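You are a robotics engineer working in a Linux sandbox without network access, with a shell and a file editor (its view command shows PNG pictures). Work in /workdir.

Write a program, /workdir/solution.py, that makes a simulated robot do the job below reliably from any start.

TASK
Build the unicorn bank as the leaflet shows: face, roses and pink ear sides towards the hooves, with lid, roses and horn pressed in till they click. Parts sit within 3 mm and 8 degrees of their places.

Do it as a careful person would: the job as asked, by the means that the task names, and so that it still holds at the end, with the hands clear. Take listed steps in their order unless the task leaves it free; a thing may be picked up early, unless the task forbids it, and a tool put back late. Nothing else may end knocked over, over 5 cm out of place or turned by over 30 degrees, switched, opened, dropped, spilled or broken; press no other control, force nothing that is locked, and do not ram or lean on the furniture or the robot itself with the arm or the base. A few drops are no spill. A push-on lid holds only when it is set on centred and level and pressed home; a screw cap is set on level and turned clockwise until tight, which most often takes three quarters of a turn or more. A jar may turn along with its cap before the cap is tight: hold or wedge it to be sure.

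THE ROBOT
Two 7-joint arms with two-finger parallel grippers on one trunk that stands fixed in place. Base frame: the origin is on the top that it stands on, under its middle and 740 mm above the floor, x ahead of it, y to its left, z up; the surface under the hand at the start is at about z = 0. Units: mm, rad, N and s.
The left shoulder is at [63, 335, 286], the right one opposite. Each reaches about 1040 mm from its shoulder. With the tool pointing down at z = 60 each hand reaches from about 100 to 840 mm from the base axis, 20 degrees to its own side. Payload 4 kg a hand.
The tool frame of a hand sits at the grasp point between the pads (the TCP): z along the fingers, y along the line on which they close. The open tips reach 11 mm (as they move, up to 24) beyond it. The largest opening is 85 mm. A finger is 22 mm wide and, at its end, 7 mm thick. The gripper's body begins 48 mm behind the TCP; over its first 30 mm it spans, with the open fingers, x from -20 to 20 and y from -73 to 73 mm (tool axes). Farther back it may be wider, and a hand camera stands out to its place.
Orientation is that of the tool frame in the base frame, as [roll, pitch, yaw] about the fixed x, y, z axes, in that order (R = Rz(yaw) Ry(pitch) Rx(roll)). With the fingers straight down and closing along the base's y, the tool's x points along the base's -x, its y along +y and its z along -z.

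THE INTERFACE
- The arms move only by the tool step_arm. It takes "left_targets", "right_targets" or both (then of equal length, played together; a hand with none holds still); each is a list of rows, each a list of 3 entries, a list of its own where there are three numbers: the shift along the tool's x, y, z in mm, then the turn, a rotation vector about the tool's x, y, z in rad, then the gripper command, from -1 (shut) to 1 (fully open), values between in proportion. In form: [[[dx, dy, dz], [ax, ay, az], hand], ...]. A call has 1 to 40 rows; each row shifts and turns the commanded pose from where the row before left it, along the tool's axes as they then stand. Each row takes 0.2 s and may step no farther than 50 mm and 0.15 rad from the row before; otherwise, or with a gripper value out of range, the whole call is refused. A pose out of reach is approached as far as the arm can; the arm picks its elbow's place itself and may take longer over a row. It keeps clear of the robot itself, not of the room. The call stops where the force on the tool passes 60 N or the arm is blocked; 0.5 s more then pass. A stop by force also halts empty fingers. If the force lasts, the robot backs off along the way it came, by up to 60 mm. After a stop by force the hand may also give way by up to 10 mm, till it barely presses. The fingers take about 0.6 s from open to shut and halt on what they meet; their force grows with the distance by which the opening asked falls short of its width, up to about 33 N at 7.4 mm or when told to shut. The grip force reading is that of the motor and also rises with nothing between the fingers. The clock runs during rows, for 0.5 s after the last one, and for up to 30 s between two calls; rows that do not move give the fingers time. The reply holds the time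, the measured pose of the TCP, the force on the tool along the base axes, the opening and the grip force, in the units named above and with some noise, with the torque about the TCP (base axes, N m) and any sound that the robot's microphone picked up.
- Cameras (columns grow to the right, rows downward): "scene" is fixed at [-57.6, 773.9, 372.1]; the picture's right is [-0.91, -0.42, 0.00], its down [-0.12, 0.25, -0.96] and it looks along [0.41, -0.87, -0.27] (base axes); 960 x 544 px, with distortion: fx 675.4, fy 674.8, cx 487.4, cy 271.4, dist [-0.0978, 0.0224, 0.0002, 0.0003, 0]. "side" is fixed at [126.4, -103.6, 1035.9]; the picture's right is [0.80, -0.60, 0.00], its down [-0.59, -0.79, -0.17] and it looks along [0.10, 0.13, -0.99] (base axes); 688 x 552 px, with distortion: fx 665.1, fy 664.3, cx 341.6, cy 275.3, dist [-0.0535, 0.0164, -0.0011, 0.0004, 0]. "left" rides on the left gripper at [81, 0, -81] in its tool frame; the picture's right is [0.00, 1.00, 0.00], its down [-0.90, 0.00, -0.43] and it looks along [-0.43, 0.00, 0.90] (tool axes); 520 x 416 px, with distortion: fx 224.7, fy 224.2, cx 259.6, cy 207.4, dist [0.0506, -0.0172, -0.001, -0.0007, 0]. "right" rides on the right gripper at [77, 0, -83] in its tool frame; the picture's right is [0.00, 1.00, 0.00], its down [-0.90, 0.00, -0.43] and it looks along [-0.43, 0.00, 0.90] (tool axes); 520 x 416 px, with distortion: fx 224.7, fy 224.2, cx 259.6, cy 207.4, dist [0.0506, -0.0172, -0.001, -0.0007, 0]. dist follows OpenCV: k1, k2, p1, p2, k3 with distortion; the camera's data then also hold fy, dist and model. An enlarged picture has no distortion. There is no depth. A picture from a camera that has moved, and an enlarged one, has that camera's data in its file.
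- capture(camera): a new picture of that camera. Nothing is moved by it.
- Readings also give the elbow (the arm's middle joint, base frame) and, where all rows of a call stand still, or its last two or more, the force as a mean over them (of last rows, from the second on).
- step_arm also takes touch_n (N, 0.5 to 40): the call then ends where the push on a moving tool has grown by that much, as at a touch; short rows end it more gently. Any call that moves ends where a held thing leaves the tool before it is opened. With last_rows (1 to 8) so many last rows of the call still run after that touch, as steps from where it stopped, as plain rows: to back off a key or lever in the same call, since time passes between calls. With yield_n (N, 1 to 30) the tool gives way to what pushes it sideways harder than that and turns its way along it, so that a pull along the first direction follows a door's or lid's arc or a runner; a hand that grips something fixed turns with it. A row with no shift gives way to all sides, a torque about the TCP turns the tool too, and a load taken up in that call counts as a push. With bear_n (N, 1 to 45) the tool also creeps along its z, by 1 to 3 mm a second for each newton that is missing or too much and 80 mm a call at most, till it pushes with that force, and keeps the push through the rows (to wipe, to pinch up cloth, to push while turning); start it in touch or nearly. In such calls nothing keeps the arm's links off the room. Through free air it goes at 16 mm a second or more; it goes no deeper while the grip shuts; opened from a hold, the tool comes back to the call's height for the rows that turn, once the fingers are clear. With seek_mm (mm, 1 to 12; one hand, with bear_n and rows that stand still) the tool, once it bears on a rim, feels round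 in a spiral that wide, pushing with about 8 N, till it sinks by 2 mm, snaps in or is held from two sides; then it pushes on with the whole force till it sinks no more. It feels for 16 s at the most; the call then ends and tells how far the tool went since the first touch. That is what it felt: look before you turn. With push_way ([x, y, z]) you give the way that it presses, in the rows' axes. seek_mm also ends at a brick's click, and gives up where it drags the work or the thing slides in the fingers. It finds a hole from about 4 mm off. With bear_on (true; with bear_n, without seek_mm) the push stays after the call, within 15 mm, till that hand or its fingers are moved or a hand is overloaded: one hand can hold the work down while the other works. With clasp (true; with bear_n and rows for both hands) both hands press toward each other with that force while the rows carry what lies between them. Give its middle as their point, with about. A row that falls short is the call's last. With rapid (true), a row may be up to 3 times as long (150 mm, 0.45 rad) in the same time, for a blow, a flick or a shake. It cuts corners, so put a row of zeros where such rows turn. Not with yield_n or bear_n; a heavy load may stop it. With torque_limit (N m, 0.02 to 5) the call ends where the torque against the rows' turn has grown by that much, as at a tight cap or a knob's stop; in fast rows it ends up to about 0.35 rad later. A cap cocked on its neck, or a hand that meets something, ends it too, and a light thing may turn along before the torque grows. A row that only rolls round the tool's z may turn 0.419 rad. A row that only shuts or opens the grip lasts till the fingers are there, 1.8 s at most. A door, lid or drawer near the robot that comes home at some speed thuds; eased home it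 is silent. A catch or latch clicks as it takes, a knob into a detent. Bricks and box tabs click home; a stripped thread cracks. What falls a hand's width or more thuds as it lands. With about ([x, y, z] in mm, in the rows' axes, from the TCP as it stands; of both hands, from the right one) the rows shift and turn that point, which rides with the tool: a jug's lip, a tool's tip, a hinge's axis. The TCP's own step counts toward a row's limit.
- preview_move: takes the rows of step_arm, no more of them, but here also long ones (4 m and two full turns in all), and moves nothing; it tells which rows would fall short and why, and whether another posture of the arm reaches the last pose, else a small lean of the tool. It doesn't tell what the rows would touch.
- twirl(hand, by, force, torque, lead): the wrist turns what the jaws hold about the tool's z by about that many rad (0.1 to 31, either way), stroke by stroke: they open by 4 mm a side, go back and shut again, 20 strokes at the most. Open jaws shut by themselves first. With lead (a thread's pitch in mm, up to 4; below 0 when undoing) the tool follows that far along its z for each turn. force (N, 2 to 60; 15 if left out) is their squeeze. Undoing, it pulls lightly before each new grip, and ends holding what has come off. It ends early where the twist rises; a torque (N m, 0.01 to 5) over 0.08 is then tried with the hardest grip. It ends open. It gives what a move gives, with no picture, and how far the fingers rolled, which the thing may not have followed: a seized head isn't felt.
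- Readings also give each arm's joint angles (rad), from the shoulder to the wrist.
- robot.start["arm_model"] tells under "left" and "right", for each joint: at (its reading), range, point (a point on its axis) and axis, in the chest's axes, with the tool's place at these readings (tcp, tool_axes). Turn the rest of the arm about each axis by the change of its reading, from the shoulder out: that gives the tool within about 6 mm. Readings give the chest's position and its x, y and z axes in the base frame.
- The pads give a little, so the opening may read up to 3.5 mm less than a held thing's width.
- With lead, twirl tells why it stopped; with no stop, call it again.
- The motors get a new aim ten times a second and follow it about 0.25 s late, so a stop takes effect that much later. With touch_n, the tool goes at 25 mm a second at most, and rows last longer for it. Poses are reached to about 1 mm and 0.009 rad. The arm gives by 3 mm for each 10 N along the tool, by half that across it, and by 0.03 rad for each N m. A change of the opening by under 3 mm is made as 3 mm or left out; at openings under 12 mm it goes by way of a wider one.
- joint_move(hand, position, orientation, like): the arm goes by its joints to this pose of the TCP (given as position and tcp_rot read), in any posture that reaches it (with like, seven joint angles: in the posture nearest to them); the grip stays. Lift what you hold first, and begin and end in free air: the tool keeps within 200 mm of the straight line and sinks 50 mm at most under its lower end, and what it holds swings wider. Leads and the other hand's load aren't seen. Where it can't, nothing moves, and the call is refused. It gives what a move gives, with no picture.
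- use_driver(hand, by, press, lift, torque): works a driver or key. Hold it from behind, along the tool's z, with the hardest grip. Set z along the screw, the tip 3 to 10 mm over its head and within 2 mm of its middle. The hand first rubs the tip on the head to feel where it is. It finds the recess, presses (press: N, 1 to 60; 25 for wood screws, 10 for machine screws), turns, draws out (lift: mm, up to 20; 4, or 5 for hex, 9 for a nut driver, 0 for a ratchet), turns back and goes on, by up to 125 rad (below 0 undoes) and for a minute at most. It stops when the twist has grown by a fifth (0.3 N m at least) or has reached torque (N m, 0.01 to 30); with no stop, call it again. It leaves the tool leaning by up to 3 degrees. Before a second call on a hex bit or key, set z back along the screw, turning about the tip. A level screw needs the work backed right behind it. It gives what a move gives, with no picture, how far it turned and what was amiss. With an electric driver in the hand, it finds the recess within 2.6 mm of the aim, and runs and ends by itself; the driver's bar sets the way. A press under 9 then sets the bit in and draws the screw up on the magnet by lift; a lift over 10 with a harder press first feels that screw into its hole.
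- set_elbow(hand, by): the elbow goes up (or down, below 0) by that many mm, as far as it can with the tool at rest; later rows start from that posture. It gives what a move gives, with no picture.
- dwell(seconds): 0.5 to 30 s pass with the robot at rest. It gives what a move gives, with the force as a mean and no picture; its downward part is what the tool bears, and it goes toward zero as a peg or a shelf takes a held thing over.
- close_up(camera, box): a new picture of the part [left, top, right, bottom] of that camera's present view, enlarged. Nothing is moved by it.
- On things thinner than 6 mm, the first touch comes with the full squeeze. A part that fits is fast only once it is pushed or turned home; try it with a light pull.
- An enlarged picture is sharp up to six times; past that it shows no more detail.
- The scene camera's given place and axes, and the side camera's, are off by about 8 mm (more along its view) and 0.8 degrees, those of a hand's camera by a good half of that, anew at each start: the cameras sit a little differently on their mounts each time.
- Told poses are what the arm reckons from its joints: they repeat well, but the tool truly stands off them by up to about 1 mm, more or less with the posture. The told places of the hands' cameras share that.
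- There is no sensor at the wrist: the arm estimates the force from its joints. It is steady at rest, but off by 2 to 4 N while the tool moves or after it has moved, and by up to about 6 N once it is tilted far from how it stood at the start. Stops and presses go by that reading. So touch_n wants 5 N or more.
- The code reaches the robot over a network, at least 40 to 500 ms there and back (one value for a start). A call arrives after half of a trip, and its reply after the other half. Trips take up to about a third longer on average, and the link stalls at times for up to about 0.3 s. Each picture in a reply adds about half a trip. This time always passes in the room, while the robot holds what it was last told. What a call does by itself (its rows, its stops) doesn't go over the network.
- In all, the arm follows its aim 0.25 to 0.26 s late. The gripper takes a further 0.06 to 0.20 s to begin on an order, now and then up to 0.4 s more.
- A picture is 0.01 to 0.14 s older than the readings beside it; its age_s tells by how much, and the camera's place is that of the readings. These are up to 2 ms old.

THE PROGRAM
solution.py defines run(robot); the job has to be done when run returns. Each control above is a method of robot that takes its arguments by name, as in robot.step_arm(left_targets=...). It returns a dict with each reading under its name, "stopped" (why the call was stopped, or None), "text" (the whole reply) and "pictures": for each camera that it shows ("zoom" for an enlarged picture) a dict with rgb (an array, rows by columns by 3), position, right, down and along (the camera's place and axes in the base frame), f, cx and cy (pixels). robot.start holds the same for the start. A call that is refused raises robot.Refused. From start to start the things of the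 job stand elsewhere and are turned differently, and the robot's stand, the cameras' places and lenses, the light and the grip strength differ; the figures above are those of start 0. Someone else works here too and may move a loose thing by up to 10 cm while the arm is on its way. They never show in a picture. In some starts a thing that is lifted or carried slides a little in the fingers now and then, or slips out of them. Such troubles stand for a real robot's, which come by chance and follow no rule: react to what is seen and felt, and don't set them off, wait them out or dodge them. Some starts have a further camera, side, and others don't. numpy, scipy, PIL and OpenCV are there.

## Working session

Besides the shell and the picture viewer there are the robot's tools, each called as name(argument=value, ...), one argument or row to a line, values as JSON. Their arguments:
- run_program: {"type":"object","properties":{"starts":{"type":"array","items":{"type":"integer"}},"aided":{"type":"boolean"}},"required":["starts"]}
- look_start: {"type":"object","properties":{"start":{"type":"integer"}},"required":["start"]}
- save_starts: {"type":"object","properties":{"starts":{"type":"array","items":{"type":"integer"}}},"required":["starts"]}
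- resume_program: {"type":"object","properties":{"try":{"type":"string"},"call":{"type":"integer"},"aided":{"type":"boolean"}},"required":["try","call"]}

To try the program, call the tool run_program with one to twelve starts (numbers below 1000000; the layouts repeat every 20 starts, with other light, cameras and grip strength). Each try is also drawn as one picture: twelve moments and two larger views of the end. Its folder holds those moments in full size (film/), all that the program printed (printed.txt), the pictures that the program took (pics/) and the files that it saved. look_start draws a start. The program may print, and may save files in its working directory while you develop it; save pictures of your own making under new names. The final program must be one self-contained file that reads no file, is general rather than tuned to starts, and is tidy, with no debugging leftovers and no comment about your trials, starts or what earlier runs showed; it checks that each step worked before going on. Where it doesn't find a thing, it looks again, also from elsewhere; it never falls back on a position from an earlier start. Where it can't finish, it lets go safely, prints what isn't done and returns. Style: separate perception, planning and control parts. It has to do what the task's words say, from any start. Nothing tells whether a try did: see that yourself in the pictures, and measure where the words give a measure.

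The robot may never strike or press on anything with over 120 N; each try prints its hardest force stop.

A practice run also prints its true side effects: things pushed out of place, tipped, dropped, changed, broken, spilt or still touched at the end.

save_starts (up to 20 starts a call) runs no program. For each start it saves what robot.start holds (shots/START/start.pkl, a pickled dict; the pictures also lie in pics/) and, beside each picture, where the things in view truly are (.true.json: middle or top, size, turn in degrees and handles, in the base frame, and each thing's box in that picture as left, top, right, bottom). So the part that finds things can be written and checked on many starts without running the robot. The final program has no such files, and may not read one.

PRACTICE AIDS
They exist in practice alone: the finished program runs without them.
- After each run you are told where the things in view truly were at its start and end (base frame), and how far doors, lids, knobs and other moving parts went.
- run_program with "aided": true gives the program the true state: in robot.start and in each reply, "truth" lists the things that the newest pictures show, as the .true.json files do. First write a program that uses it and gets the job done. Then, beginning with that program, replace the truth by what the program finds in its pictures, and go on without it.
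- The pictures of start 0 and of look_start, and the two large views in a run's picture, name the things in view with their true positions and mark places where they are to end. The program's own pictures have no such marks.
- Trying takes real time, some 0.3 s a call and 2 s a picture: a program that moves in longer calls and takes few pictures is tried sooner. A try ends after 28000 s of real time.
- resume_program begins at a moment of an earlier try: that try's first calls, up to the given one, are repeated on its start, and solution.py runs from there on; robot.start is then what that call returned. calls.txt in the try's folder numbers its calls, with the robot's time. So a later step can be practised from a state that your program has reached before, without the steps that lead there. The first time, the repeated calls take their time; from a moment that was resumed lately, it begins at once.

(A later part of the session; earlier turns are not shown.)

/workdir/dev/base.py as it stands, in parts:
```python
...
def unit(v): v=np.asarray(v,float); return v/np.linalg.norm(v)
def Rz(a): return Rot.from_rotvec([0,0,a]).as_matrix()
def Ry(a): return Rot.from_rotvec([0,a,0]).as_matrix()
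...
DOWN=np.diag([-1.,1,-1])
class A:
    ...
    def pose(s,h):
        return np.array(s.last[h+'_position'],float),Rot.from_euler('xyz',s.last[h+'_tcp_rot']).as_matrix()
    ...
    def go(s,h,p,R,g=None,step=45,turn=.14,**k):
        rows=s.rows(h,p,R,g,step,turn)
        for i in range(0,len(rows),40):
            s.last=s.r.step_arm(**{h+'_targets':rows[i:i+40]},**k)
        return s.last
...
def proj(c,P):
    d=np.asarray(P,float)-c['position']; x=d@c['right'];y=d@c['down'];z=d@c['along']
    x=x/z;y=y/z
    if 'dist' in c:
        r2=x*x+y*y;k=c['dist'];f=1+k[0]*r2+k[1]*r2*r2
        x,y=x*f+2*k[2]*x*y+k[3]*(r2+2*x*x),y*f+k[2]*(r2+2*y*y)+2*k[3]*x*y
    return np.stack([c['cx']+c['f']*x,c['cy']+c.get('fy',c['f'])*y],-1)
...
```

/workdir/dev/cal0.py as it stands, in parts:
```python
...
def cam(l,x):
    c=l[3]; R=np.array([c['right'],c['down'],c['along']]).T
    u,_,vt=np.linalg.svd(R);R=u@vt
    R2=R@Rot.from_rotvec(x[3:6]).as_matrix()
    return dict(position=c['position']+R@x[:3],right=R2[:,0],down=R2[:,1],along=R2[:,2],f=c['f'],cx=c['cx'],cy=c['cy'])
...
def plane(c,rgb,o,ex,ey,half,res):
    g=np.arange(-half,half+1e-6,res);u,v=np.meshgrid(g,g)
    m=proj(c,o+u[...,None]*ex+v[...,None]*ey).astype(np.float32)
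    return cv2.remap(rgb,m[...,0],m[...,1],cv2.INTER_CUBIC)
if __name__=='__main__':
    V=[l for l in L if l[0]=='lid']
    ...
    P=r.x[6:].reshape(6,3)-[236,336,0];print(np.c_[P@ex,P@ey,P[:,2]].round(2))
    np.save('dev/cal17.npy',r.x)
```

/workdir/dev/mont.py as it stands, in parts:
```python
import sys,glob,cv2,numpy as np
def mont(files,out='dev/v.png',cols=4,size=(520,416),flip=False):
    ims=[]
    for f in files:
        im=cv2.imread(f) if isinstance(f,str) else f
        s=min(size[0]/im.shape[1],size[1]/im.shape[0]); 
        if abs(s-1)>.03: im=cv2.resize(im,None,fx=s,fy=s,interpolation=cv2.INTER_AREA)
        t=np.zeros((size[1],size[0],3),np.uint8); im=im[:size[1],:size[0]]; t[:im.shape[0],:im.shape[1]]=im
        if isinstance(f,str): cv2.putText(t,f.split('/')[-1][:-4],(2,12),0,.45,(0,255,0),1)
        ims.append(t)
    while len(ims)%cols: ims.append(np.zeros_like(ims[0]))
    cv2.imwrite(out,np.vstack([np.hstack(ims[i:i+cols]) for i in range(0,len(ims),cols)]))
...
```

```bash
cd /workdir; cat > dev/meas.py <<'E'
from cal0 import *
from scipy.ndimage import map_coordinates, gaussian_filter
X=np.load('dev/cal17.npy')
def edges(c,g,P,T,rng,sign):
    u=proj(c,P);t=proj(c,P+.05*T)-u;t/=np.linalg.norm(t,axis=1)[:,None];n=np.c_[-t[:,1],t[:,0]]
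    s=np.arange(-rng,rng+.01,.25);q=u[:,None]+s[None,:,None]*n[:,None]
    pr=map_coordinates(g,[q[...,1],q[...,0]],order=3,mode='nearest');d=np.gradient(pr,axis=1)*4
    d=d*sign if sign else np.abs(d)
    k=d.argmax(1);return u+s[k][:,None]*n,n,d.max(1)
def circle(x,r,n=90):
    a=np.linspace(0,2*np.pi,n,endpoint=False);R=Rot.from_rotvec([x[3],x[4],0]).as_matrix()
    return x[:3]+r*np.c_[np.cos(a),np.sin(a),0*a]@R.T,np.c_[-np.sin(a),np.cos(a),0*a]@R.T
def fit(tag,x,sign,rngs=(8,4,2,2),sel=None):
    V=[l for l in L if l[0]==tag]
    if sel: V=[V[i] for i in sel]
    C=[cam(l,X) for l in V];G=[gaussian_filter(cv2.cvtColor(l[3]['rgb'],7).astype(float),.7) for l in V]
    x=np.array(x,float)
    for rng in rngs:
        E=[edges(c,g,*circle(x,x[5]),rng,sign) for c,g in zip(C,G)]
        def res(x): return np.concatenate([((proj(c,circle(x,x[5])[0])-e[0])*e[1]).sum(1)*(e[2]>3) for c,e in zip(C,E)])
        r=least_squares(res,x,loss='cauchy',f_scale=.5);x=r.x
    print(tag,sign,x[:3].round(2),np.degrees(x[3:5]).round(2),'r',x[5].round(2),np.median(abs(r.fun)).round(2));return x
if __name__=='__main__':
    x=fit('lid',[236,336,22.4,0,0,49],0,sel=[0,3])
    x=fit('lid',[236,336,22.4,0,0,49],1)
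    for s in(1,-1): fit('cup',[331,85,90,0,0,44.5+s],s)
    for s in(1,-1):
        a=np.radians(8)
        fit('sleeve',[376,456,91,-.12,.07,47.5+s],s,rngs=(20,10,5,3,2))
    V=[l for l in L if l[0]=='lid']
    P=X[6:].reshape(6,3);ex=unit(P[5]-P[4]+P[3]-P[2]);ex[2]=0;ey=np.cross([0,0,1],ex)
    o=x[:3].copy();print(np.c_[(P-o)@ex,(P-o)@ey].round(2))
    ims=[plane(cam(V[i],X),V[i][3]['rgb'],o,ex,-ey,52,.125)[...,::-1].copy() for i in(0,)]
    V=[l for l in L if l[0]=='cup'];a=np.radians(-88);ex=np.array([np.cos(a),np.sin(a),0]);ey=np.array([-np.sin(a),np.cos(a),0])
    ims.append(plane(cam(V[0],X),V[0][3]['rgb'],np.array([331,85,10.]),ex,-ey,78,.1875)[...,::-1].copy())
    for im,k in zip(ims,(8,16/3)):
        for t in range(-70,71,10):
            p=int(round(416+t*k));cv2.line(im,(p,0),(p,833),(0,255,0),1);cv2.line(im,(0,p),(833,p),(0,255,0),1)
    cv2.imwrite('dev/v.png',np.hstack(ims))
E
PYTHONPATH=dev python3 dev/meas.py
```

```text
Traceback (most recent call last):
  File "/workdir/dev/meas.py", line 1, in <module>
    from cal0 import *
  File "/workdir/dev/cal0.py", line 1, in <module>
    import pickle,sys,cv2,numpy as np
ModuleNotFoundError: No module named 'cv2'
```

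View /workdir/dev/v.png

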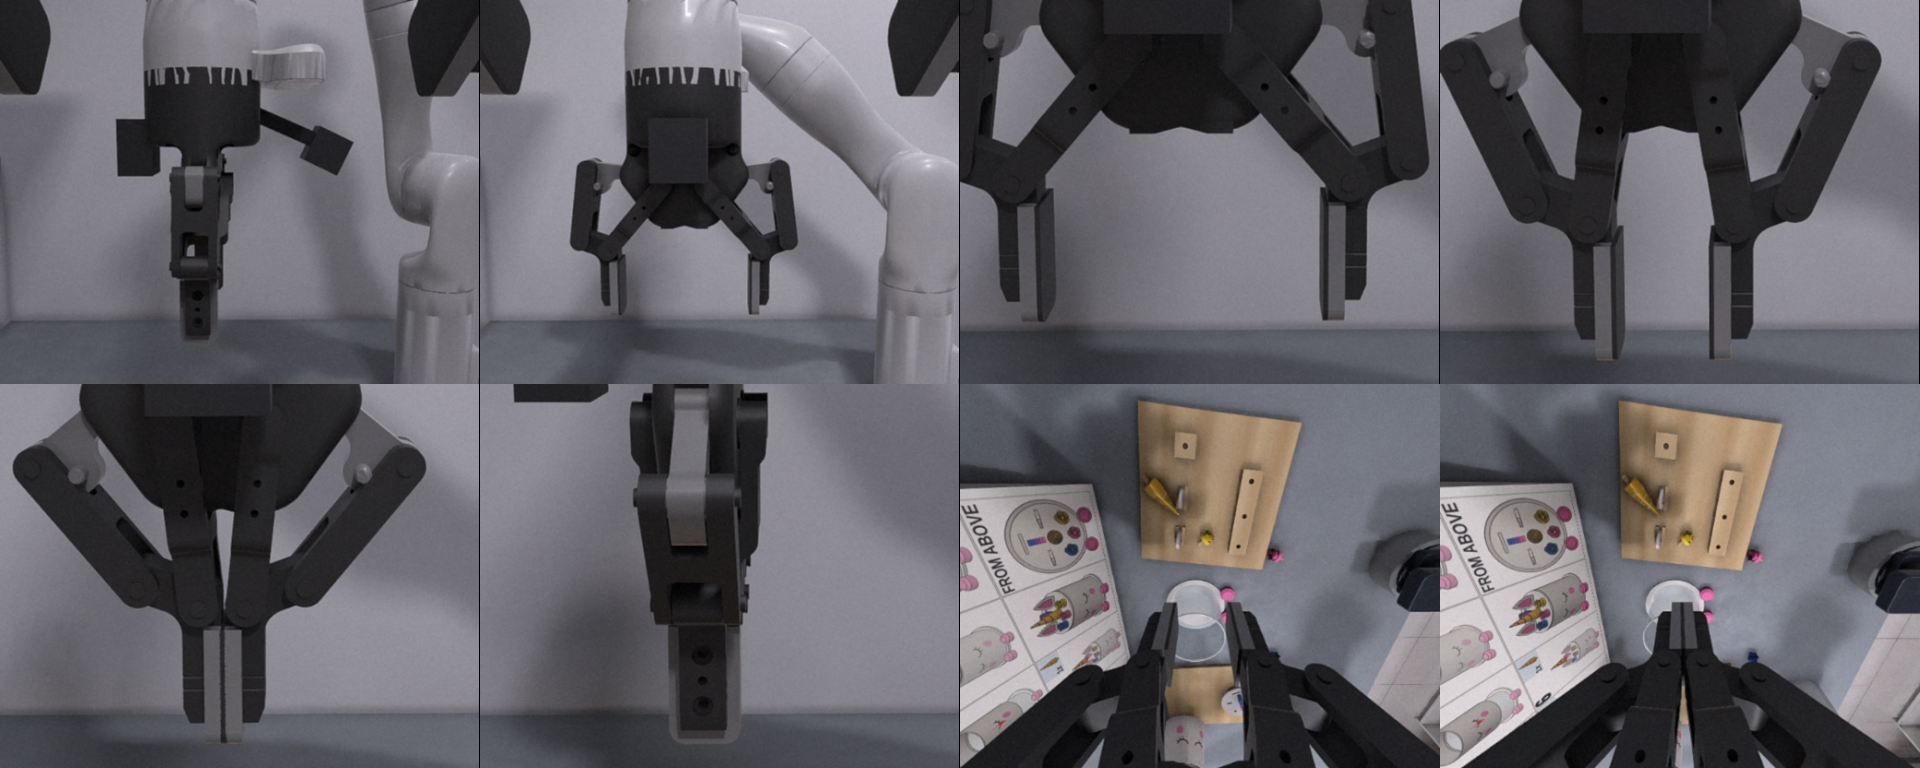

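```bash
cd /workdir; python3 dev/meas.py
```

```text
lid 0 [235.89 334.99  22.2 ] [0.04 0.21] r 49.13 0.25
lid 1 [236.65 335.53  17.89] [-2.75 -0.66] r 50.46 0.0
cup 1 [338.74  84.41  88.61] [-0.15 -0.74] r 44.79 0.35
cup -1 [334.78  85.35  87.31] [-3.29  5.4 ] r 44.23 0.0
sleeve 1 [375.17 455.99  91.1 ] [-7.28  2.66] r 46.38 0.26
sleeve -1 [375.19 456.03  91.06] [-7.25  2.63] r 48.91 0.26
[[  0.88  -3.8 ]
 [  0.89 -33.87]
 [-24.67 -22.35]
 [ 26.44 -22.33]
 [-28.17   9.2 ]
 [ 30.04   9.19]]
```

```bash
cd /workdir; sed -i "s/x=fit('lid',\[236,336,22.4,0,0,49\],1)/x=fit('lid',[236,336,22.4,0,0,49],-1,sel=[0,3,6])/; s/fit('cup',\[331,85,90,0,0,44.5+s\],s)/fit('cup',[339,84.5,89.5,0,0,45-s],s,rngs=(5,3,2,2))/; s/np.array(\[331,85,10.\])/np.array([338.7,84.4,12.])/" dev/meas.py; python3 dev/meas.py
```

```text
lid 0 [235.89 334.99  22.2 ] [0.04 0.21] r 49.13 0.25
lid -1 [235.86 335.05  22.39] [-0.26  0.09] r 49.08 0.23
cup 1 [339.75  84.63  89.29] [-0.04  0.63] r 44.4 0.47
cup -1 [339.82  83.94  90.23] [-0.18 -0.29] r 45.69 0.29
sleeve 1 [375.17 455.99  91.1 ] [-7.28  2.66] r 46.38 0.26
sleeve -1 [375.19 456.03  91.06] [-7.25  2.63] r 48.91 0.26
[[-3.000e-02 -3.960e+00]
 [-2.000e-02 -3.403e+01]
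 [-2.558e+01 -2.251e+01]
 [ 2.553e+01 -2.249e+01]
 [-2.908e+01  9.040e+00]
 [ 2.913e+01  9.030e+00]]
```

View /workdir/dev/v.png

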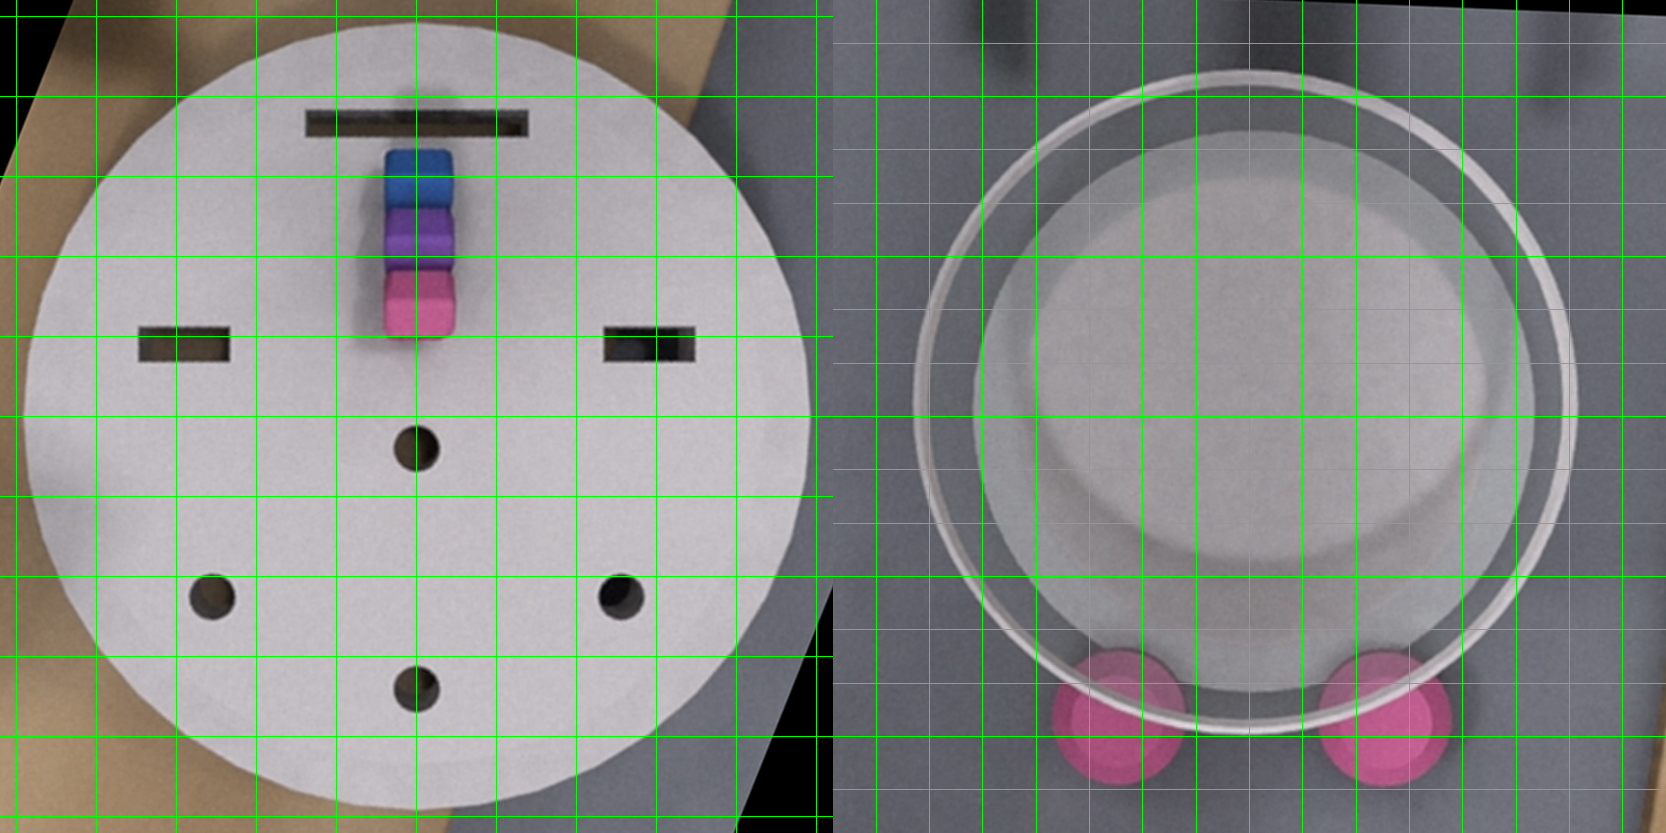

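```bash
cd /workdir; cat > dev/meas2.py <<'E'
from meas import *
import json
def load(run,n):
    j=json.load(open(f'runs/{run}/pics/{n:03d}_zoom.json'));j={k:np.array(v) for k,v in j.items()}
    j['rgb']=cv2.imread(f'runs/{run}/pics/{n:03d}_zoom.png')[...,::-1].copy();return (0,0,0,j)
def grid(l,x,o,ex,ey,half,step,gain=1):
    res=half/240
    im=plane(cam(l,x),l[3]['rgb'],np.array(o,float),np.array(ex,float),np.array(ey,float),half,res)[...,::-1].copy()
    im=(255*(im/255.)**gain).astype(np.uint8)
    for t in np.arange(-20*step,20*step+1,step):
        p=int(round(240+t/res));col=(0,0,255) if t==0 else (0,200,0)
        ov=im.copy();cv2.line(ov,(p,0),(p,481),col,1);cv2.line(ov,(0,p),(481,p),col,1);im=cv2.addWeighted(im,.6,ov,.4,0)
    return im
if __name__=='__main__':
    G=[l for l in L if l[0] in('grip','finger')]
    p=np.array(G[0][2]['right_position']);print(p)
    ims=[grid(G[0],X,p+[0,0,80],[1,0,0],[0,0,-1],120,20,.6),grid(G[1],X,p+[0,0,80],[1,0,0],[0,0,-1],120,20,.6),
    grid(G[4],X,p+[0,11,20],[1,0,0],[0,0,-1],60,10,.6),grid(G[7],X,p+[0,7,20],[1,0,0],[0,0,-1],60,10,.6)]
    r='003_start17'
    a=np.radians(130-90);e=np.array([np.cos(a),np.sin(a),0])
    a=np.radians(-10-90+1);e2=np.array([np.cos(a),np.sin(a),0])
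    ims.append(grid(load(r,26),X,[179,213,10],np.cross(e2,[0,0,1]),e2,20,5))
    a=np.radians(130-90);e=np.array([np.cos(a)*.978,np.sin(a)*.978,-.208])
    ims.append(grid(load(r,38),np.zeros(6),[382,-105,17],unit(np.cross(e,[0,0,1])),e,45,10))
    a=np.radians(-97);e=np.array([np.cos(a),np.sin(a),0])
    ims.append(grid(load(r,42),np.zeros(6),[361-2,-50,35],e,[0,0,-1],35,5))
    ims.append(grid(load(r,45),np.zeros(6),[300,-100,21],e,np.cross(e,[0,0,1]),100,10))
    cv2.imwrite('dev/v.png',np.vstack([np.hstack(ims[:4]),np.hstack(ims[4:])]))
E
python3 dev/meas2.py
```

```text
[329.8 -60.2 250.2]
```

View /workdir/dev/v.png

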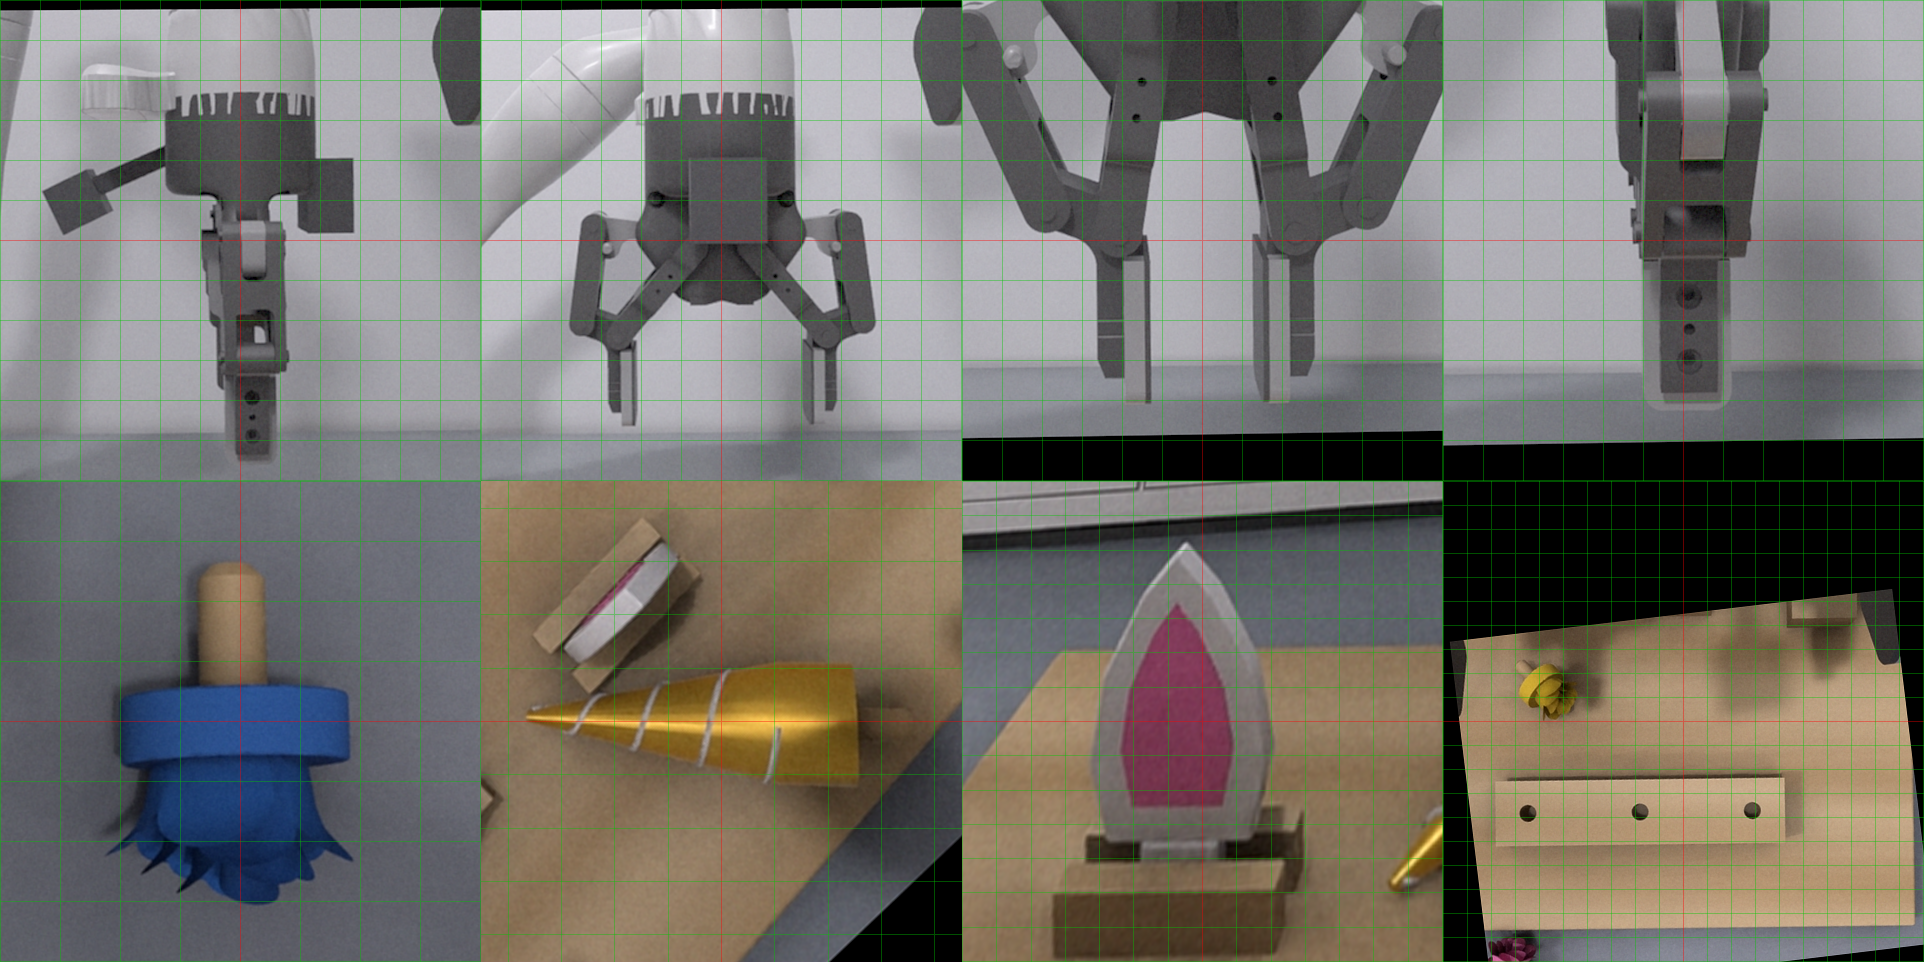

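```bash
cd /workdir; cat dev/base.py > solution.py; cat >> solution.py <<'E'
def run(robot):
    import time
    a=A(robot)
    def show(t,r,h='right'): print(t,r['time'],r[h+'_position'],r[h+'_tcp_rot'],r[h+'_wrist_force'],r[h+'_joint angles'],r[h+'_elbow'],r['stopped'])
    Z=[[0,0,0],[0,0,0],1]
    a.go('left',[300,400,330],DOWN)
    show('go',a.go('right',[300,-250,200],DOWN))
    for i in range(3): show('zero',robot.step_arm(right_targets=[Z]))
    show('+.3',robot.step_arm(right_targets=[[[0,.3,0],[0,0,0],1],Z]))
    show('+.3',robot.step_arm(right_targets=[[[0,.3,0],[0,0,0],1],Z]))
    a.last=robot.dwell(seconds=.5)
    for rows in ([[[0,0,0],[0,0,3],1]],[[[0,0,0],[0,0,-3],1]],[[[-900,0,0],[0,0,0],1],[[900,0,0],[0,0,0],1]],[[[0,650,-100],[0,0,0],1]],[[[0,0,250],[0,0,0],1]]):
        t=time.time();r=robot.preview_move(right_targets=rows); print({k:v for k,v in r.items()},time.time()-t)
    for b in ([0,0,520,416],[10.5,20.2,200.7,150],[-20,-20,200,150],[100,100,200,300],[100,100,400,150]):
        try:
            t=time.time();r=robot.close_up(camera='right',box=b); z=r['pictures']['zoom']; print(b,r['text'],z['rgb'].shape,z['f'],z['cx'],z['cy'],list(r),time.time()-t)
        except robot.Refused as e: print(b,'refused',e)
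    a.go('right',[200,-300,60],DOWN,g=-1)
    r=a.go('right',[200,-300,10],DOWN,step=2,touch_n=6); print(r['text'])
    for i in range(2): show('zero',robot.step_arm(right_targets=[[[0,0,0],[0,0,0],-1]]*2))
    r=robot.step_arm(right_targets=[[[0,0,0],[0,0,0],-1]]*10,bear_n=20); show('bear',r); print(r['text'].split('\n')[-3:])
    a.last=r
    show('up',a.go('right',[200,-300,200],DOWN))
    t=time.time();r=robot.joint_move(hand='right',position=[330,-100,200],orientation=list(Rot.from_matrix(Rz(1.57)@Ry(.8)@DOWN).as_euler('xyz'))); show('jm',r);print(time.time()-t)
    a.last=r
    for i in range(3): show('z',a.go('right',[330,-100,200-10*i],Rz(1.57)@Ry(.8)@DOWN))
E
```

```text
(no output)
```

run_program(
  starts=[17],
)

```text
start 17: the program ran to its end; ended at 32 s after 29 calls; force stops 0; side effects: none; picture: runs/005_start17/film.png
truly, at the start (base frame, mm): bank cup middle [331.0, 85.0, 45.0], turned -88.0 degrees; face sleeve middle [373.0, 451.0, 49.0], turned -26.0 degrees; foam ear middle [361.0, -50.0, 35.0], turned -97.0 degrees; foam ear middle [354.0, -105.0, 35.0], turned -97.0 degrees; maned bank lid middle [236.0, 336.0, 28.0], turned -158.0 degrees; peg rose middle [179.0, 213.0, 10.0], turned -10.0 degrees; peg rose middle [206.0, -14.0, 10.0], turned 62.0 degrees; peg rose middle [323.0, -46.0, 19.0], turned -52.0 degrees; peg horn middle [382.0, -105.0, 17.0], turned 130.0 degrees; bank first parts board middle [314.0, 339.0, 5.0], turned -87.0 degrees; bank second parts board middle [314.0, -100.0, 11.0], turned -97.0 degrees; leaflet middle [575.0, 89.0, 133.0], turned -90.0 degrees
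truly, at the end (base frame, mm): bank cup middle [331.0, 85.0, 45.0], turned -88.0 degrees; face sleeve middle [373.0, 451.0, 49.0], turned -26.0 degrees; foam ear middle [361.0, -50.0, 35.0], turned -97.0 degrees; foam ear middle [354.0, -105.0, 35.0], turned -97.0 degrees; maned bank lid middle [236.0, 336.0, 28.0], turned -158.0 degrees; peg rose middle [179.0, 213.0, 10.0], turned -10.0 degrees; peg rose middle [206.0, -14.0, 10.0], turned 62.0 degrees; peg rose middle [323.0, -46.0, 19.0], turned -52.0 degrees; peg horn middle [382.0, -105.0, 17.0], turned 130.0 degrees; bank second parts board middle [314.0, -100.0, 11.0], turned -97.0 degrees; leaflet middle [575.0, 89.0, 133.0], turned -90.0 degrees; bank first parts board middle [314.0, 339.0, 5.0], turned -87.0 degrees
00, 400, 150] 1.77 times; it has an f, cx and cy of its own (417, 520, 3) 397.9 275.7 352.4 ['stopped', 'text', '1.77 times; it has an f, cx and cy of its own', 'pictures'] 0.6843349933624268
time: 14.6
left_position: [299.7, 399.6, 329.9]
left_tcp_rot: [-3.141, 0.0, 3.142]
left_wrist_force: [2.4, -1.2, 0.1]
left_torque: [0.26, 0.18, 0.08]
left_grip_width: 85.1
left_finger_force: 0.1
left_joint angles: [-1.515, 0.712, -2.124, 1.89, 0.592, 1.658, 2.459]
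left_elbow: [59.9, 600.9, 608.1]
right_position: [242.5, -279.9, 111.5]
right_tcp_rot: [-3.14, -0.012, -3.14]
right_wrist_force: [-1.0, 2.0, 1.4]
right_torque: [-0.19, -0.24, 0.04]
right_grip_width: 0.0
right_finger_force: 35.1
right_joint angles: [-0.808, 0.616, -1.515, 2.529, 0.901, 0.819, 1.73]
right_elbow: [216.0, -510.0, 632.9]
right hand out of reach, approached as far as the arm can: row 3 (row 3: joint 4 at its end (1 is at the shoulder); short by 4.0 mm and 0.0 rad)
right joints allow a turn about the tool's z of: [5.585, -1.92]
chest position: [-0.0, 0.0, 285.8]
chest axes: [[1.0, 0.0, 0.0], [0.0, 1.0, 0.0], [0.0, 0.0, 1.0]]
zero 15.6 [242.5, -280.0, 111.5] [-3.14, -0.011, -3.14] [-1.1, 2.1, 1.1] [-0.808, 0.614, -1.515, 2.529, 0.899, 0.817, 1.73] [216.2, -508.8, 633.1] None
zero 16.6 [242.5, -280.0, 111.5] [-3.14, -0.011, -3.14] [-1.2, 2.0, 1.2] [-0.808, 0.614, -1.515, 2.529, 0.899, 0.817, 1.73] [216.0, -510.1, 633.1] None
bear 17.4 [243.3, -279.4, 108.5] [3.141, -0.012, -3.14] [-1.1, 1.0, 1.8] [-0.791, 0.62, -1.492, 2.531, 0.916, 0.808, 1.717] [220.0, -508.0, 632.1] None
["right joints allow a turn about the tool's z of: [4.712, -1.396]", 'chest position: [-0.0, 0.0, 285.8]', 'chest axes: [[1.0, 0.0, 0.0], [0.0, 1.0, 0.0], [0.0, 0.0, 1.0]]']
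up 18.4 [215.8, -292.3, 161.6] [-3.14, -0.003, -3.14] [-0.2, 1.0, -1.5] [-1.185, 0.567, -1.936, 2.498, 0.648, 0.979, 1.93] [130.0, -540.0, 644.1] None
jm 29.6 [330.0, -100.0, 200.1] [-3.138, -0.798, -1.571] [0.7, 0.0, 0.0] [-1.497, -1.23, -1.595, 1.48, -0.438, 1.691, -1.682] [19.0, 67.2, 419.9] None
9.388323783874512
z 30.4 [330.0, -100.2, 199.9] [3.133, -0.801, -1.571] [-0.7, 0.7, -0.5] [-1.508, -1.232, -1.599, 1.47, -0.438, 1.703, -1.684] [23.1, 67.1, 419.9] None
z 31.2 [330.4, -99.8, 190.2] [-3.139, -0.798, -1.571] [0.1, 2.6, 1.9] [-1.499, -1.246, -1.604, 1.487, -0.454, 1.679, -1.688] [18.9, 69.0, 414.3] None
z 32.0 [329.9, -99.9, 179.2] [-3.139, -0.798, -1.571] [0.4, 0.9, 0.6] [-1.497, -1.262, -1.613, 1.497, -0.469, 1.665, -1.691] [19.0, 71.1, 407.2] None
```

```bash
cd /workdir; cat runs/005_start17/printed.txt | grep -v '^left_\|^chest' | cut -c1-900
```

```text
go 3.2 [299.9, -250.2, 199.8] [3.14, 0.0, 3.141] [-0.8, 1.4, 0.9] [0.119, 0.024, -0.199, 2.225, 0.005, 0.892, 2.82] [69.9, -334.1, 707.0] None
zero 4.0 [300.0, -249.8, 199.7] [3.142, 0.0, 3.141] [-0.7, 1.5, 0.9] [0.12, 0.026, -0.201, 2.224, 0.007, 0.894, 2.817] [70.0, -334.0, 705.9] None
zero 4.8 [300.0, -249.8, 199.8] [3.142, 0.0, 3.141] [-0.6, 1.3, 0.8] [0.12, 0.026, -0.201, 2.224, 0.007, 0.894, 2.817] [70.0, -334.0, 705.9] None
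zero 5.6 [300.0, -249.8, 199.8] [3.142, 0.0, 3.141] [-0.6, 1.2, 0.9] [0.12, 0.026, -0.201, 2.224, 0.007, 0.894, 2.817] [70.0, -334.0, 705.9] None
+.3 6.6 [300.0, -249.8, 199.8] [3.142, 0.0, 3.141] [-0.8, 1.4, 0.9] [0.12, 0.026, -0.201, 2.224, 0.007, 0.894, 2.817] [70.0, -334.0, 705.9] None
+.3 7.6 [300.0, -249.8, 199.8] [3.142, 0.0, 3.141] [-0.6, 1.2, 0.7] [0.12, 0.026, -0.201, 2.224, 0.007, 0.894, 2.817] [70.0, -334.0, 705.9] None
{'stopped': None, 'text': 'every row is in reach', 'every row is in reach': '', 'pictures': {}} 0.2198798656463623
{'stopped': None, 'text': 'right hand would fall short: row 1 (row 1: joint 6, 7 at its end (1 is at the shoulder); short by 1.0 mm and 0.977 rad; another posture of the arm reaches the last pose)', 'right hand would fall short': 'row 1 (row 1: joint 6, 7 at its end (1 is at the shoulder); short by 1.0 mm and 0.977 rad; another posture of the arm reaches the last pose)', 'pictures': {}} 0.6299216747283936
{'stopped': None, 'text': 'right hand would fall short: row 1, 2 (row 1: joint 4, 7 at its end (1 is at the shoulder); short by 444.0 mm and 0.0 rad; another posture of the arm reaches the last pose)', 'right hand would fall short': 'row 1, 2 (row 1: joint 4, 7 at its end (1 is at the shoulder); short by 444.0 mm and 0.0 rad; another posture of the arm reaches the last pose)', 'pictures': {}} 1.0410892963409424
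{'stopped': None, 'text': 'right hand would fall short: row 1 (row 1: joint 4 at its end (1 is at the shoulder); short by 108.0 mm and 0.0 rad; no clear posture reaches the last pose from here; it does with the tool turned by [0.524, 0.0, 0.0] rad about the base axes)', 'right hand would fall short': 'row 1 (row 1: joint 4 at its end (1 is at the shoulder); short by 108.0 mm and 0.0 rad; no clear posture reaches the last pose from here; it does with the tool turned by [0.524, 0.0, 0.0] rad about the base axes)', 'pictures': {}} 1.0800423622131348
{'stopped': None, 'text': 'every row is in reach', 'every row is in reach': '', 'pictures': {}} 0.17916488647460938
[0, 0, 520, 416] 1.03 times; it has an f, cx and cy of its own (417, 520, 3) 231.1 258.7 207.2 ['stopped', 'text', '1.03 times; it has an f, cx and cy of its own', 'pictures'] 0.9127826690673828
[10.5, 20.2, 200.7, 150] 2.85 times; it has an f, cx and cy of its own (417, 520, 3) 639.4 682.5 546.1 ['stopped', 'text', '2.85 times; it has an f, cx and cy of its own', 'pictures'] 0.5443723201751709
[-20, -20, 200, 150] refused -20 is not a number from 0 to 520
[100, 100, 200, 300] 2.11 times; it has an f, cx and cy of its own (417, 520, 3) 473.7 486.4 223.5 ['stopped', 'text', '2.11 times; it has an f, cx and cy of its own', 'pictures'] 0.6547479629516602
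[100, 100, 400, 150] 1.77 times; it has an f, cx and cy of its own (417, 520, 3) 397.9 275.7 352.4 ['stopped', 'text', '1.77 times; it has an f, cx and cy of its own', 'pictures'] 0.6843349933624268
time: 14.6
right_position: [242.5, -279.9, 111.5]
right_tcp_rot: [-3.14, -0.012, -3.14]
right_wrist_force: [-1.0, 2.0, 1.4]
right_torque: [-0.19, -0.24, 0.04]
right_grip_width: 0.0
right_finger_force: 35.1
right_joint angles: [-0.808, 0.616, -1.515, 2.529, 0.901, 0.819, 1.73]
right_elbow: [216.0, -510.0, 632.9]
right hand out of reach, approached as far as the arm can: row 3 (row 3: joint 4 at its end (1 is at the shoulder); short by 4.0 mm and 0.0 rad)
right joints allow a turn about the tool's z of: [5.585, -1.92]
zero 15.6 [242.5, -280.0, 111.5] [-3.14, -0.011, -3.14] [-1.1, 2.1, 1.1] [-0.808, 0.614, -1.515, 2.529, 0.899, 0.817, 1.73] [216.2, -508.8, 633.1] None
zero 16.6 [242.5, -280.0, 111.5] [-3.14, -0.011, -3.14] [-1.2, 2.0, 1.2] [-0.808, 0.614, -1.515, 2.529, 0.899, 0.817, 1.73] [216.0, -510.1, 633.1] None
bear 17.4 [243.3, -279.4, 108.5] [3.141, -0.012, -3.14] [-1.1, 1.0, 1.8] [-0.791, 0.62, -1.492, 2.531, 0.916, 0.808, 1.717] [220.0, -508.0, 632.1] None
["right joints allow a turn about the tool's z of: [4.712, -1.396]", 'chest position: [-0.0, 0.0, 285.8]', 'chest axes: [[1.0, 0.0, 0.0], [0.0, 1.0, 0.0], [0.0, 0.0, 1.0]]']
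up 18.4 [215.8, -292.3, 161.6] [-3.14, -0.003, -3.14] [-0.2, 1.0, -1.5] [-1.185, 0.567, -1.936, 2.498, 0.648, 0.979, 1.93] [130.0, -540.0, 644.1] None
jm 29.6 [330.0, -100.0, 200.1] [-3.138, -0.798, -1.571] [0.7, 0.0, 0.0] [-1.497, -1.23, -1.595, 1.48, -0.438, 1.691, -1.682] [19.0, 67.2, 419.9] None
9.388323783874512
z 30.4 [330.0, -100.2, 199.9] [3.133, -0.801, -1.571] [-0.7, 0.7, -0.5] [-1.508, -1.232, -1.599, 1.47, -0.438, 1.703, -1.684] [23.1, 67.1, 419.9] None
z 31.2 [330.4, -99.8, 190.2] [-3.139, -0.798, -1.571] [0.1, 2.6, 1.9] [-1.499, -1.246, -1.604, 1.487, -0.454, 1.679, -1.688] [18.9, 69.0, 414.3] None
z 32.0 [329.9, -99.9, 179.2] [-3.139, -0.798, -1.571] [0.4, 0.9, 0.6] [-1.497, -1.262, -1.613, 1.497, -0.469, 1.665, -1.691] [19.0, 71.1, 407.2] None
```

```bash
cd /workdir; cat dev/base.py > solution.py; cat >> solution.py <<'E'
def run(robot):
    a=A(robot)
    def show(t,r,h='right'): print(t,r['time'],r[h+'_position'],r[h+'_tcp_rot'],r[h+'_wrist_force'],r['stopped'])
    Z=[[0,0,0],[0,0,0],-1]
    a.go('left',[300,400,330],DOWN)
    R=Rz(.5)@Ry(-.7)@DOWN
    P=np.array([330,-280,150.])
    a.go('right',P,R,g=-1)
    def step(d,w=(0,0,0),n=1,z=1):
        p0,R0=a.pose('right')
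        a.last=robot.step_arm(right_targets=[[list(R0.T@np.array(d,float)/n),list(R0.T@np.array(w,float)/n),-1]]*n+[Z]*z)
        p,R1=a.pose('right'); print(d,w,n,z,'->',(p-p0).round(2),Rot.from_matrix(R1@R0.T).as_rotvec().round(3))
    step((0,0,0))
    for d in (.3,.3,.3,.3,.5,.5,-.5,.7,-.7,1,-1,1.5,-1.5,2,-2,4,-4): step((0,d,0))
    for d in (.5,1,-1,2,-2,-10,10): step((0,0,d))
    for d in (-10,10): step((0,0,d),n=10)
    for d in (.003,.006,-.006,.01,-.01,.03,-.03): step((0,0,0),(d,0,0))
    print('back and forth')
    rng=np.random.default_rng(0)
    for i in range(8):
        d=rng.uniform(-.6,.6,3).round(2)
        p0,R0=a.pose('right')
        a.last=robot.step_arm(right_targets=[[list(R0.T@[0,0,4]),[0,0,0],-1],[list(R0.T@(d+[0,0,-4])),[0,0,0],-1],Z])
        p,R1=a.pose('right'); print(d,'->',(p-p0-d).round(2),Rot.from_matrix(R1@R0.T).as_rotvec().round(3))
    a.go('right',[330,-280,40],DOWN)
    r=a.go('right',[330,-280,10],DOWN,step=1,touch_n=6); show('touch',r);print([l for l in r['text'].split('\n') if not l.startswith(('left_','right_','chest'))])
    for i in range(2): show('zero',robot.step_arm(right_targets=[Z]*2))
    r=robot.step_arm(right_targets=[Z]*10,bear_n=20); show('bear',r); print([l for l in r['text'].split('\n') if not l.startswith(('left_','right_','chest'))])
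    show('zero',robot.step_arm(right_targets=[Z]*2))
    for i in range(4): show('dn',robot.step_arm(right_targets=[[[0,0,2],[0,0,0],-1],Z,Z]))
    show('dn',robot.step_arm(right_targets=[[[0,0,-20],[0,0,0],-1],Z,Z]))
E
```

```text
(no output)
```

run_program(
  starts=[17],
)

```text
start 17: the program ran to its end; ended at 70 s after 55 calls; force stops 0; side effects: none; picture: runs/006_start17/film.png
truly, at the start (base frame, mm): bank cup middle [331.0, 85.0, 45.0], turned -88.0 degrees; face sleeve middle [373.0, 451.0, 49.0], turned -26.0 degrees; foam ear middle [361.0, -50.0, 35.0], turned -97.0 degrees; foam ear middle [354.0, -105.0, 35.0], turned -97.0 degrees; maned bank lid middle [236.0, 336.0, 28.0], turned -158.0 degrees; peg rose middle [179.0, 213.0, 10.0], turned -10.0 degrees; peg rose middle [206.0, -14.0, 10.0], turned 62.0 degrees; peg rose middle [323.0, -46.0, 19.0], turned -52.0 degrees; peg horn middle [382.0, -105.0, 17.0], turned 130.0 degrees; bank first parts board middle [314.0, 339.0, 5.0], turned -87.0 degrees; bank second parts board middle [314.0, -100.0, 11.0], turned -97.0 degrees; leaflet middle [575.0, 89.0, 133.0], turned -90.0 degrees
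truly, at the end (base frame, mm): bank cup middle [331.0, 85.0, 45.0], turned -88.0 degrees; face sleeve middle [373.0, 451.0, 49.0], turned -26.0 degrees; foam ear middle [361.0, -50.0, 35.0], turned -97.0 degrees; foam ear middle [354.0, -105.0, 35.0], turned -97.0 degrees; maned bank lid middle [236.0, 336.0, 28.0], turned -158.0 degrees; peg rose middle [179.0, 213.0, 10.0], turned -10.0 degrees; peg rose middle [206.0, -14.0, 10.0], turned 62.0 degrees; peg rose middle [323.0, -46.0, 19.0], turned -52.0 degrees; peg horn middle [382.0, -105.0, 17.0], turned 130.0 degrees; bank second parts board middle [314.0, -100.0, 11.0], turned -97.0 degrees; bank first parts board middle [314.0, 339.0, 5.0], turned -87.0 degrees; leaflet middle [575.0, 89.0, 133.0], turned -90.0 degrees
 ]
(0, 0, -10) (0, 0, 0) 1 1 -> [ 0.2  0.  -2.9] [-0.004  0.006  0.001]
(0, 0, 10) (0, 0, 0) 1 1 -> [-0.1  1.2 10. ] [0.002 0.001 0.001]
(0, 0, -10) (0, 0, 0) 10 1 -> [  0.1  -0.3 -10.2] [-0.002  0.001 -0.001]
(0, 0, 10) (0, 0, 0) 10 1 -> [-0.3 -0.1 10.1] [ 0.002 -0.001 -0.001]
(0, 0, 0) (0.003, 0, 0) 1 1 -> [ 0.   0.  -0.2] [-0.001  0.002  0.002]
(0, 0, 0) (0.006, 0, 0) 1 1 -> [ 0.3 -0.2  0. ] [ 0.012 -0.005  0.   ]
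(0, 0, 0) (-0.006, 0, 0) 1 1 -> [0.  0.1 0.1] [-0.011  0.002 -0.001]
(0, 0, 0) (0.01, 0, 0) 1 1 -> [-0.1 -0.1 -0.1] [ 0.009 -0.003  0.   ]
(0, 0, 0) (-0.01, 0, 0) 1 1 -> [0.1 0.1 0.1] [-0.01   0.004 -0.001]
(0, 0, 0) (0.03, 0, 0) 1 1 -> [ 0.1 -0.4 -0.2] [ 0.035 -0.001  0.   ]
(0, 0, 0) (-0.03, 0, 0) 1 1 -> [0.1 0.1 0. ] [-0.029 -0.002 -0.001]
back and forth
[ 0.16 -0.28 -0.55] -> [-0.36  0.28  0.55] [0. 0. 0.]
[-0.58  0.38  0.5 ] -> [ 0.58 -0.28 -0.5 ] [0. 0. 0.]
[0.13 0.28 0.05] -> [-0.33 -0.38  0.15] [0. 0. 0.]
[ 0.52  0.38 -0.6 ] -> [ 0.38  0.82 -0.1 ] [ 0.    -0.001  0.002]
[ 0.43 -0.56  0.28] -> [-0.03 -0.04  0.02] [0. 0. 0.]
[-0.39  0.44  0.05] -> [-0.81 -0.04  0.35] [-0.     0.001 -0.002]
[-0.24 -0.09 -0.57] -> [ 0.04 -0.11  0.07] [0. 0. 0.]
[-0.45  0.2   0.18] -> [ 0.45  0.2  -0.68] [0. 0. 0.]
touch 58.6 [329.4, -280.2, 23.8] [-3.137, 0.0, 3.14] [-1.2, -1.1, 1.6] stopped in row 20 (right hand): the force on the tool changed by as much as was asked; the commanded pose now lies on the row's line, as far along as the tool got
['time: 58.6', "right joints allow a turn about the tool's z of: [5.411, -1.571]", "stopped in row 20 (right hand): the force on the tool changed by as much as was asked; the commanded pose now lies on the row's line, as far along as the tool got"]
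zero 59.6 [329.4, -280.1, 23.8] [-3.137, 0.0, -3.141] [-1.4, -0.9, 1.5] None
zero 60.6 [329.4, -280.1, 23.8] [-3.137, 0.0, -3.141] [-1.4, -0.9, 1.6] None
bear 63.2 [329.4, -280.1, 23.7] [-3.135, 0.002, -3.141] [-3.1, -1.9, 19.8] None
['time: 63.2', "right joints allow a turn about the tool's z of: [5.236, -1.571]"]
zero 64.2 [329.4, -280.1, 23.7] [-3.135, 0.002, -3.141] [-2.9, -1.9, 19.8] None
dn 65.3 [329.4, -280.0, 23.7] [-3.135, 0.002, -3.141] [-3.5, -2.4, 26.0] None
dn 66.5 [329.4, -280.0, 23.7] [-3.135, 0.002, -3.141] [-4.0, -2.9, 32.3] None
dn 67.7 [329.4, -280.0, 23.7] [-3.133, 0.002, -3.141] [-4.4, -3.2, 38.3] None
dn 68.9 [329.4, -280.0, 23.7] [-3.133, 0.002, -3.141] [-4.8, -3.7, 44.5] None
dn 70.1 [329.6, -280.3, 28.7] [-3.136, 0.0, 3.141] [-2.4, 0.0, -0.4] None
```

```bash
cd /workdir; head -32 runs/006_start17/printed.txt | cut -c1-300
```

```text
(0, 0, 0) (0, 0, 0) 1 1 -> [0.  0.  0.3] [-0.     0.001 -0.001]
(0, 0.3, 0) (0, 0, 0) 1 1 -> [-0.1  0.  -0.1] [0. 0. 0.]
(0, 0.3, 0) (0, 0, 0) 1 1 -> [0. 0. 0.] [0. 0. 0.]
(0, 0.3, 0) (0, 0, 0) 1 1 -> [-0.4  0.9  0.1] [0. 0. 0.]
(0, 0.3, 0) (0, 0, 0) 1 1 -> [0.1 0.1 0. ] [-0.     0.001  0.002]
(0, 0.5, 0) (0, 0, 0) 1 1 -> [0. 0. 0.] [ 0.    -0.001 -0.002]
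(0, 0.5, 0) (0, 0, 0) 1 1 -> [ 0.6  1.2 -0.1] [ 0.    -0.001 -0.001]
(0, -0.5, 0) (0, 0, 0) 1 1 -> [0.  0.  0.1] [0. 0. 0.]
(0, 0.7, 0) (0, 0, 0) 1 1 -> [ 0.   0.  -0.1] [0. 0. 0.]
(0, -0.7, 0) (0, 0, 0) 1 1 -> [-0.1  0.   0. ] [0. 0. 0.]
(0, 1, 0) (0, 0, 0) 1 1 -> [ 0.  -0.1  0.1] [0. 0. 0.]
(0, -1, 0) (0, 0, 0) 1 1 -> [ 0.1  0.  -0.1] [0. 0. 0.]
(0, 1.5, 0) (0, 0, 0) 1 1 -> [-0.4  1.1 -0.2] [0.    0.    0.002]
(0, -1.5, 0) (0, 0, 0) 1 1 -> [ 0.3 -0.8  0. ] [-0.    -0.    -0.002]
(0, 2, 0) (0, 0, 0) 1 1 -> [-0.5  0.7 -0.2] [0. 0. 0.]
(0, -2, 0) (0, 0, 0) 1 1 -> [ 0.5 -0.8  0.2] [0. 0. 0.]
(0, 4, 0) (0, 0, 0) 1 1 -> [-0.1  2.9 -0.3] [-0.001  0.002  0.001]
(0, -4, 0) (0, 0, 0) 1 1 -> [ 0.1 -2.9  1.2] [ 0.001 -0.002 -0.   ]
(0, 0, 0.5) (0, 0, 0) 1 1 -> [ 0.   0.  -0.1] [0. 0. 0.]
(0, 0, 1) (0, 0, 0) 1 1 -> [ 0.5 -1.1  1. ] [0. 0. 0.]
(0, 0, -1) (0, 0, 0) 1 1 -> [-0.4  0.  -1.4] [-0.     0.001  0.   ]
(0, 0, 2) (0, 0, 0) 1 1 -> [-0.1  1.2  2.2] [ 0.    -0.001 -0.001]
(0, 0, -2) (0, 0, 0) 1 1 -> [ 0.3 -1.1 -1.6] [-0.001  0.002 -0.   ]
(0, 0, -10) (0, 0, 0) 1 1 -> [ 0.2  0.  -2.9] [-0.004  0.006  0.001]
(0, 0, 10) (0, 0, 0) 1 1 -> [-0.1  1.2 10. ] [0.002 0.001 0.001]
(0, 0, -10) (0, 0, 0) 10 1 -> [  0.1  -0.3 -10.2] [-0.002  0.001 -0.001]
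(0, 0, 10) (0, 0, 0) 10 1 -> [-0.3 -0.1 10.1] [ 0.002 -0.001 -0.001]
(0, 0, 0) (0.003, 0, 0) 1 1 -> [ 0.   0.  -0.2] [-0.001  0.002  0.002]
(0, 0, 0) (0.006, 0, 0) 1 1 -> [ 0.3 -0.2  0. ] [ 0.012 -0.005  0.   ]
(0, 0, 0) (-0.006, 0, 0) 1 1 -> [0.  0.1 0.1] [-0.011  0.002 -0.001]
(0, 0, 0) (0.01, 0, 0) 1 1 -> [-0.1 -0.1 -0.1] [ 0.009 -0.003  0.   ]
(0, 0, 0) (-0.01, 0, 0) 1 1 -> [0.1 0.1 0.1] [-0.01   0.004 -0.001]
```

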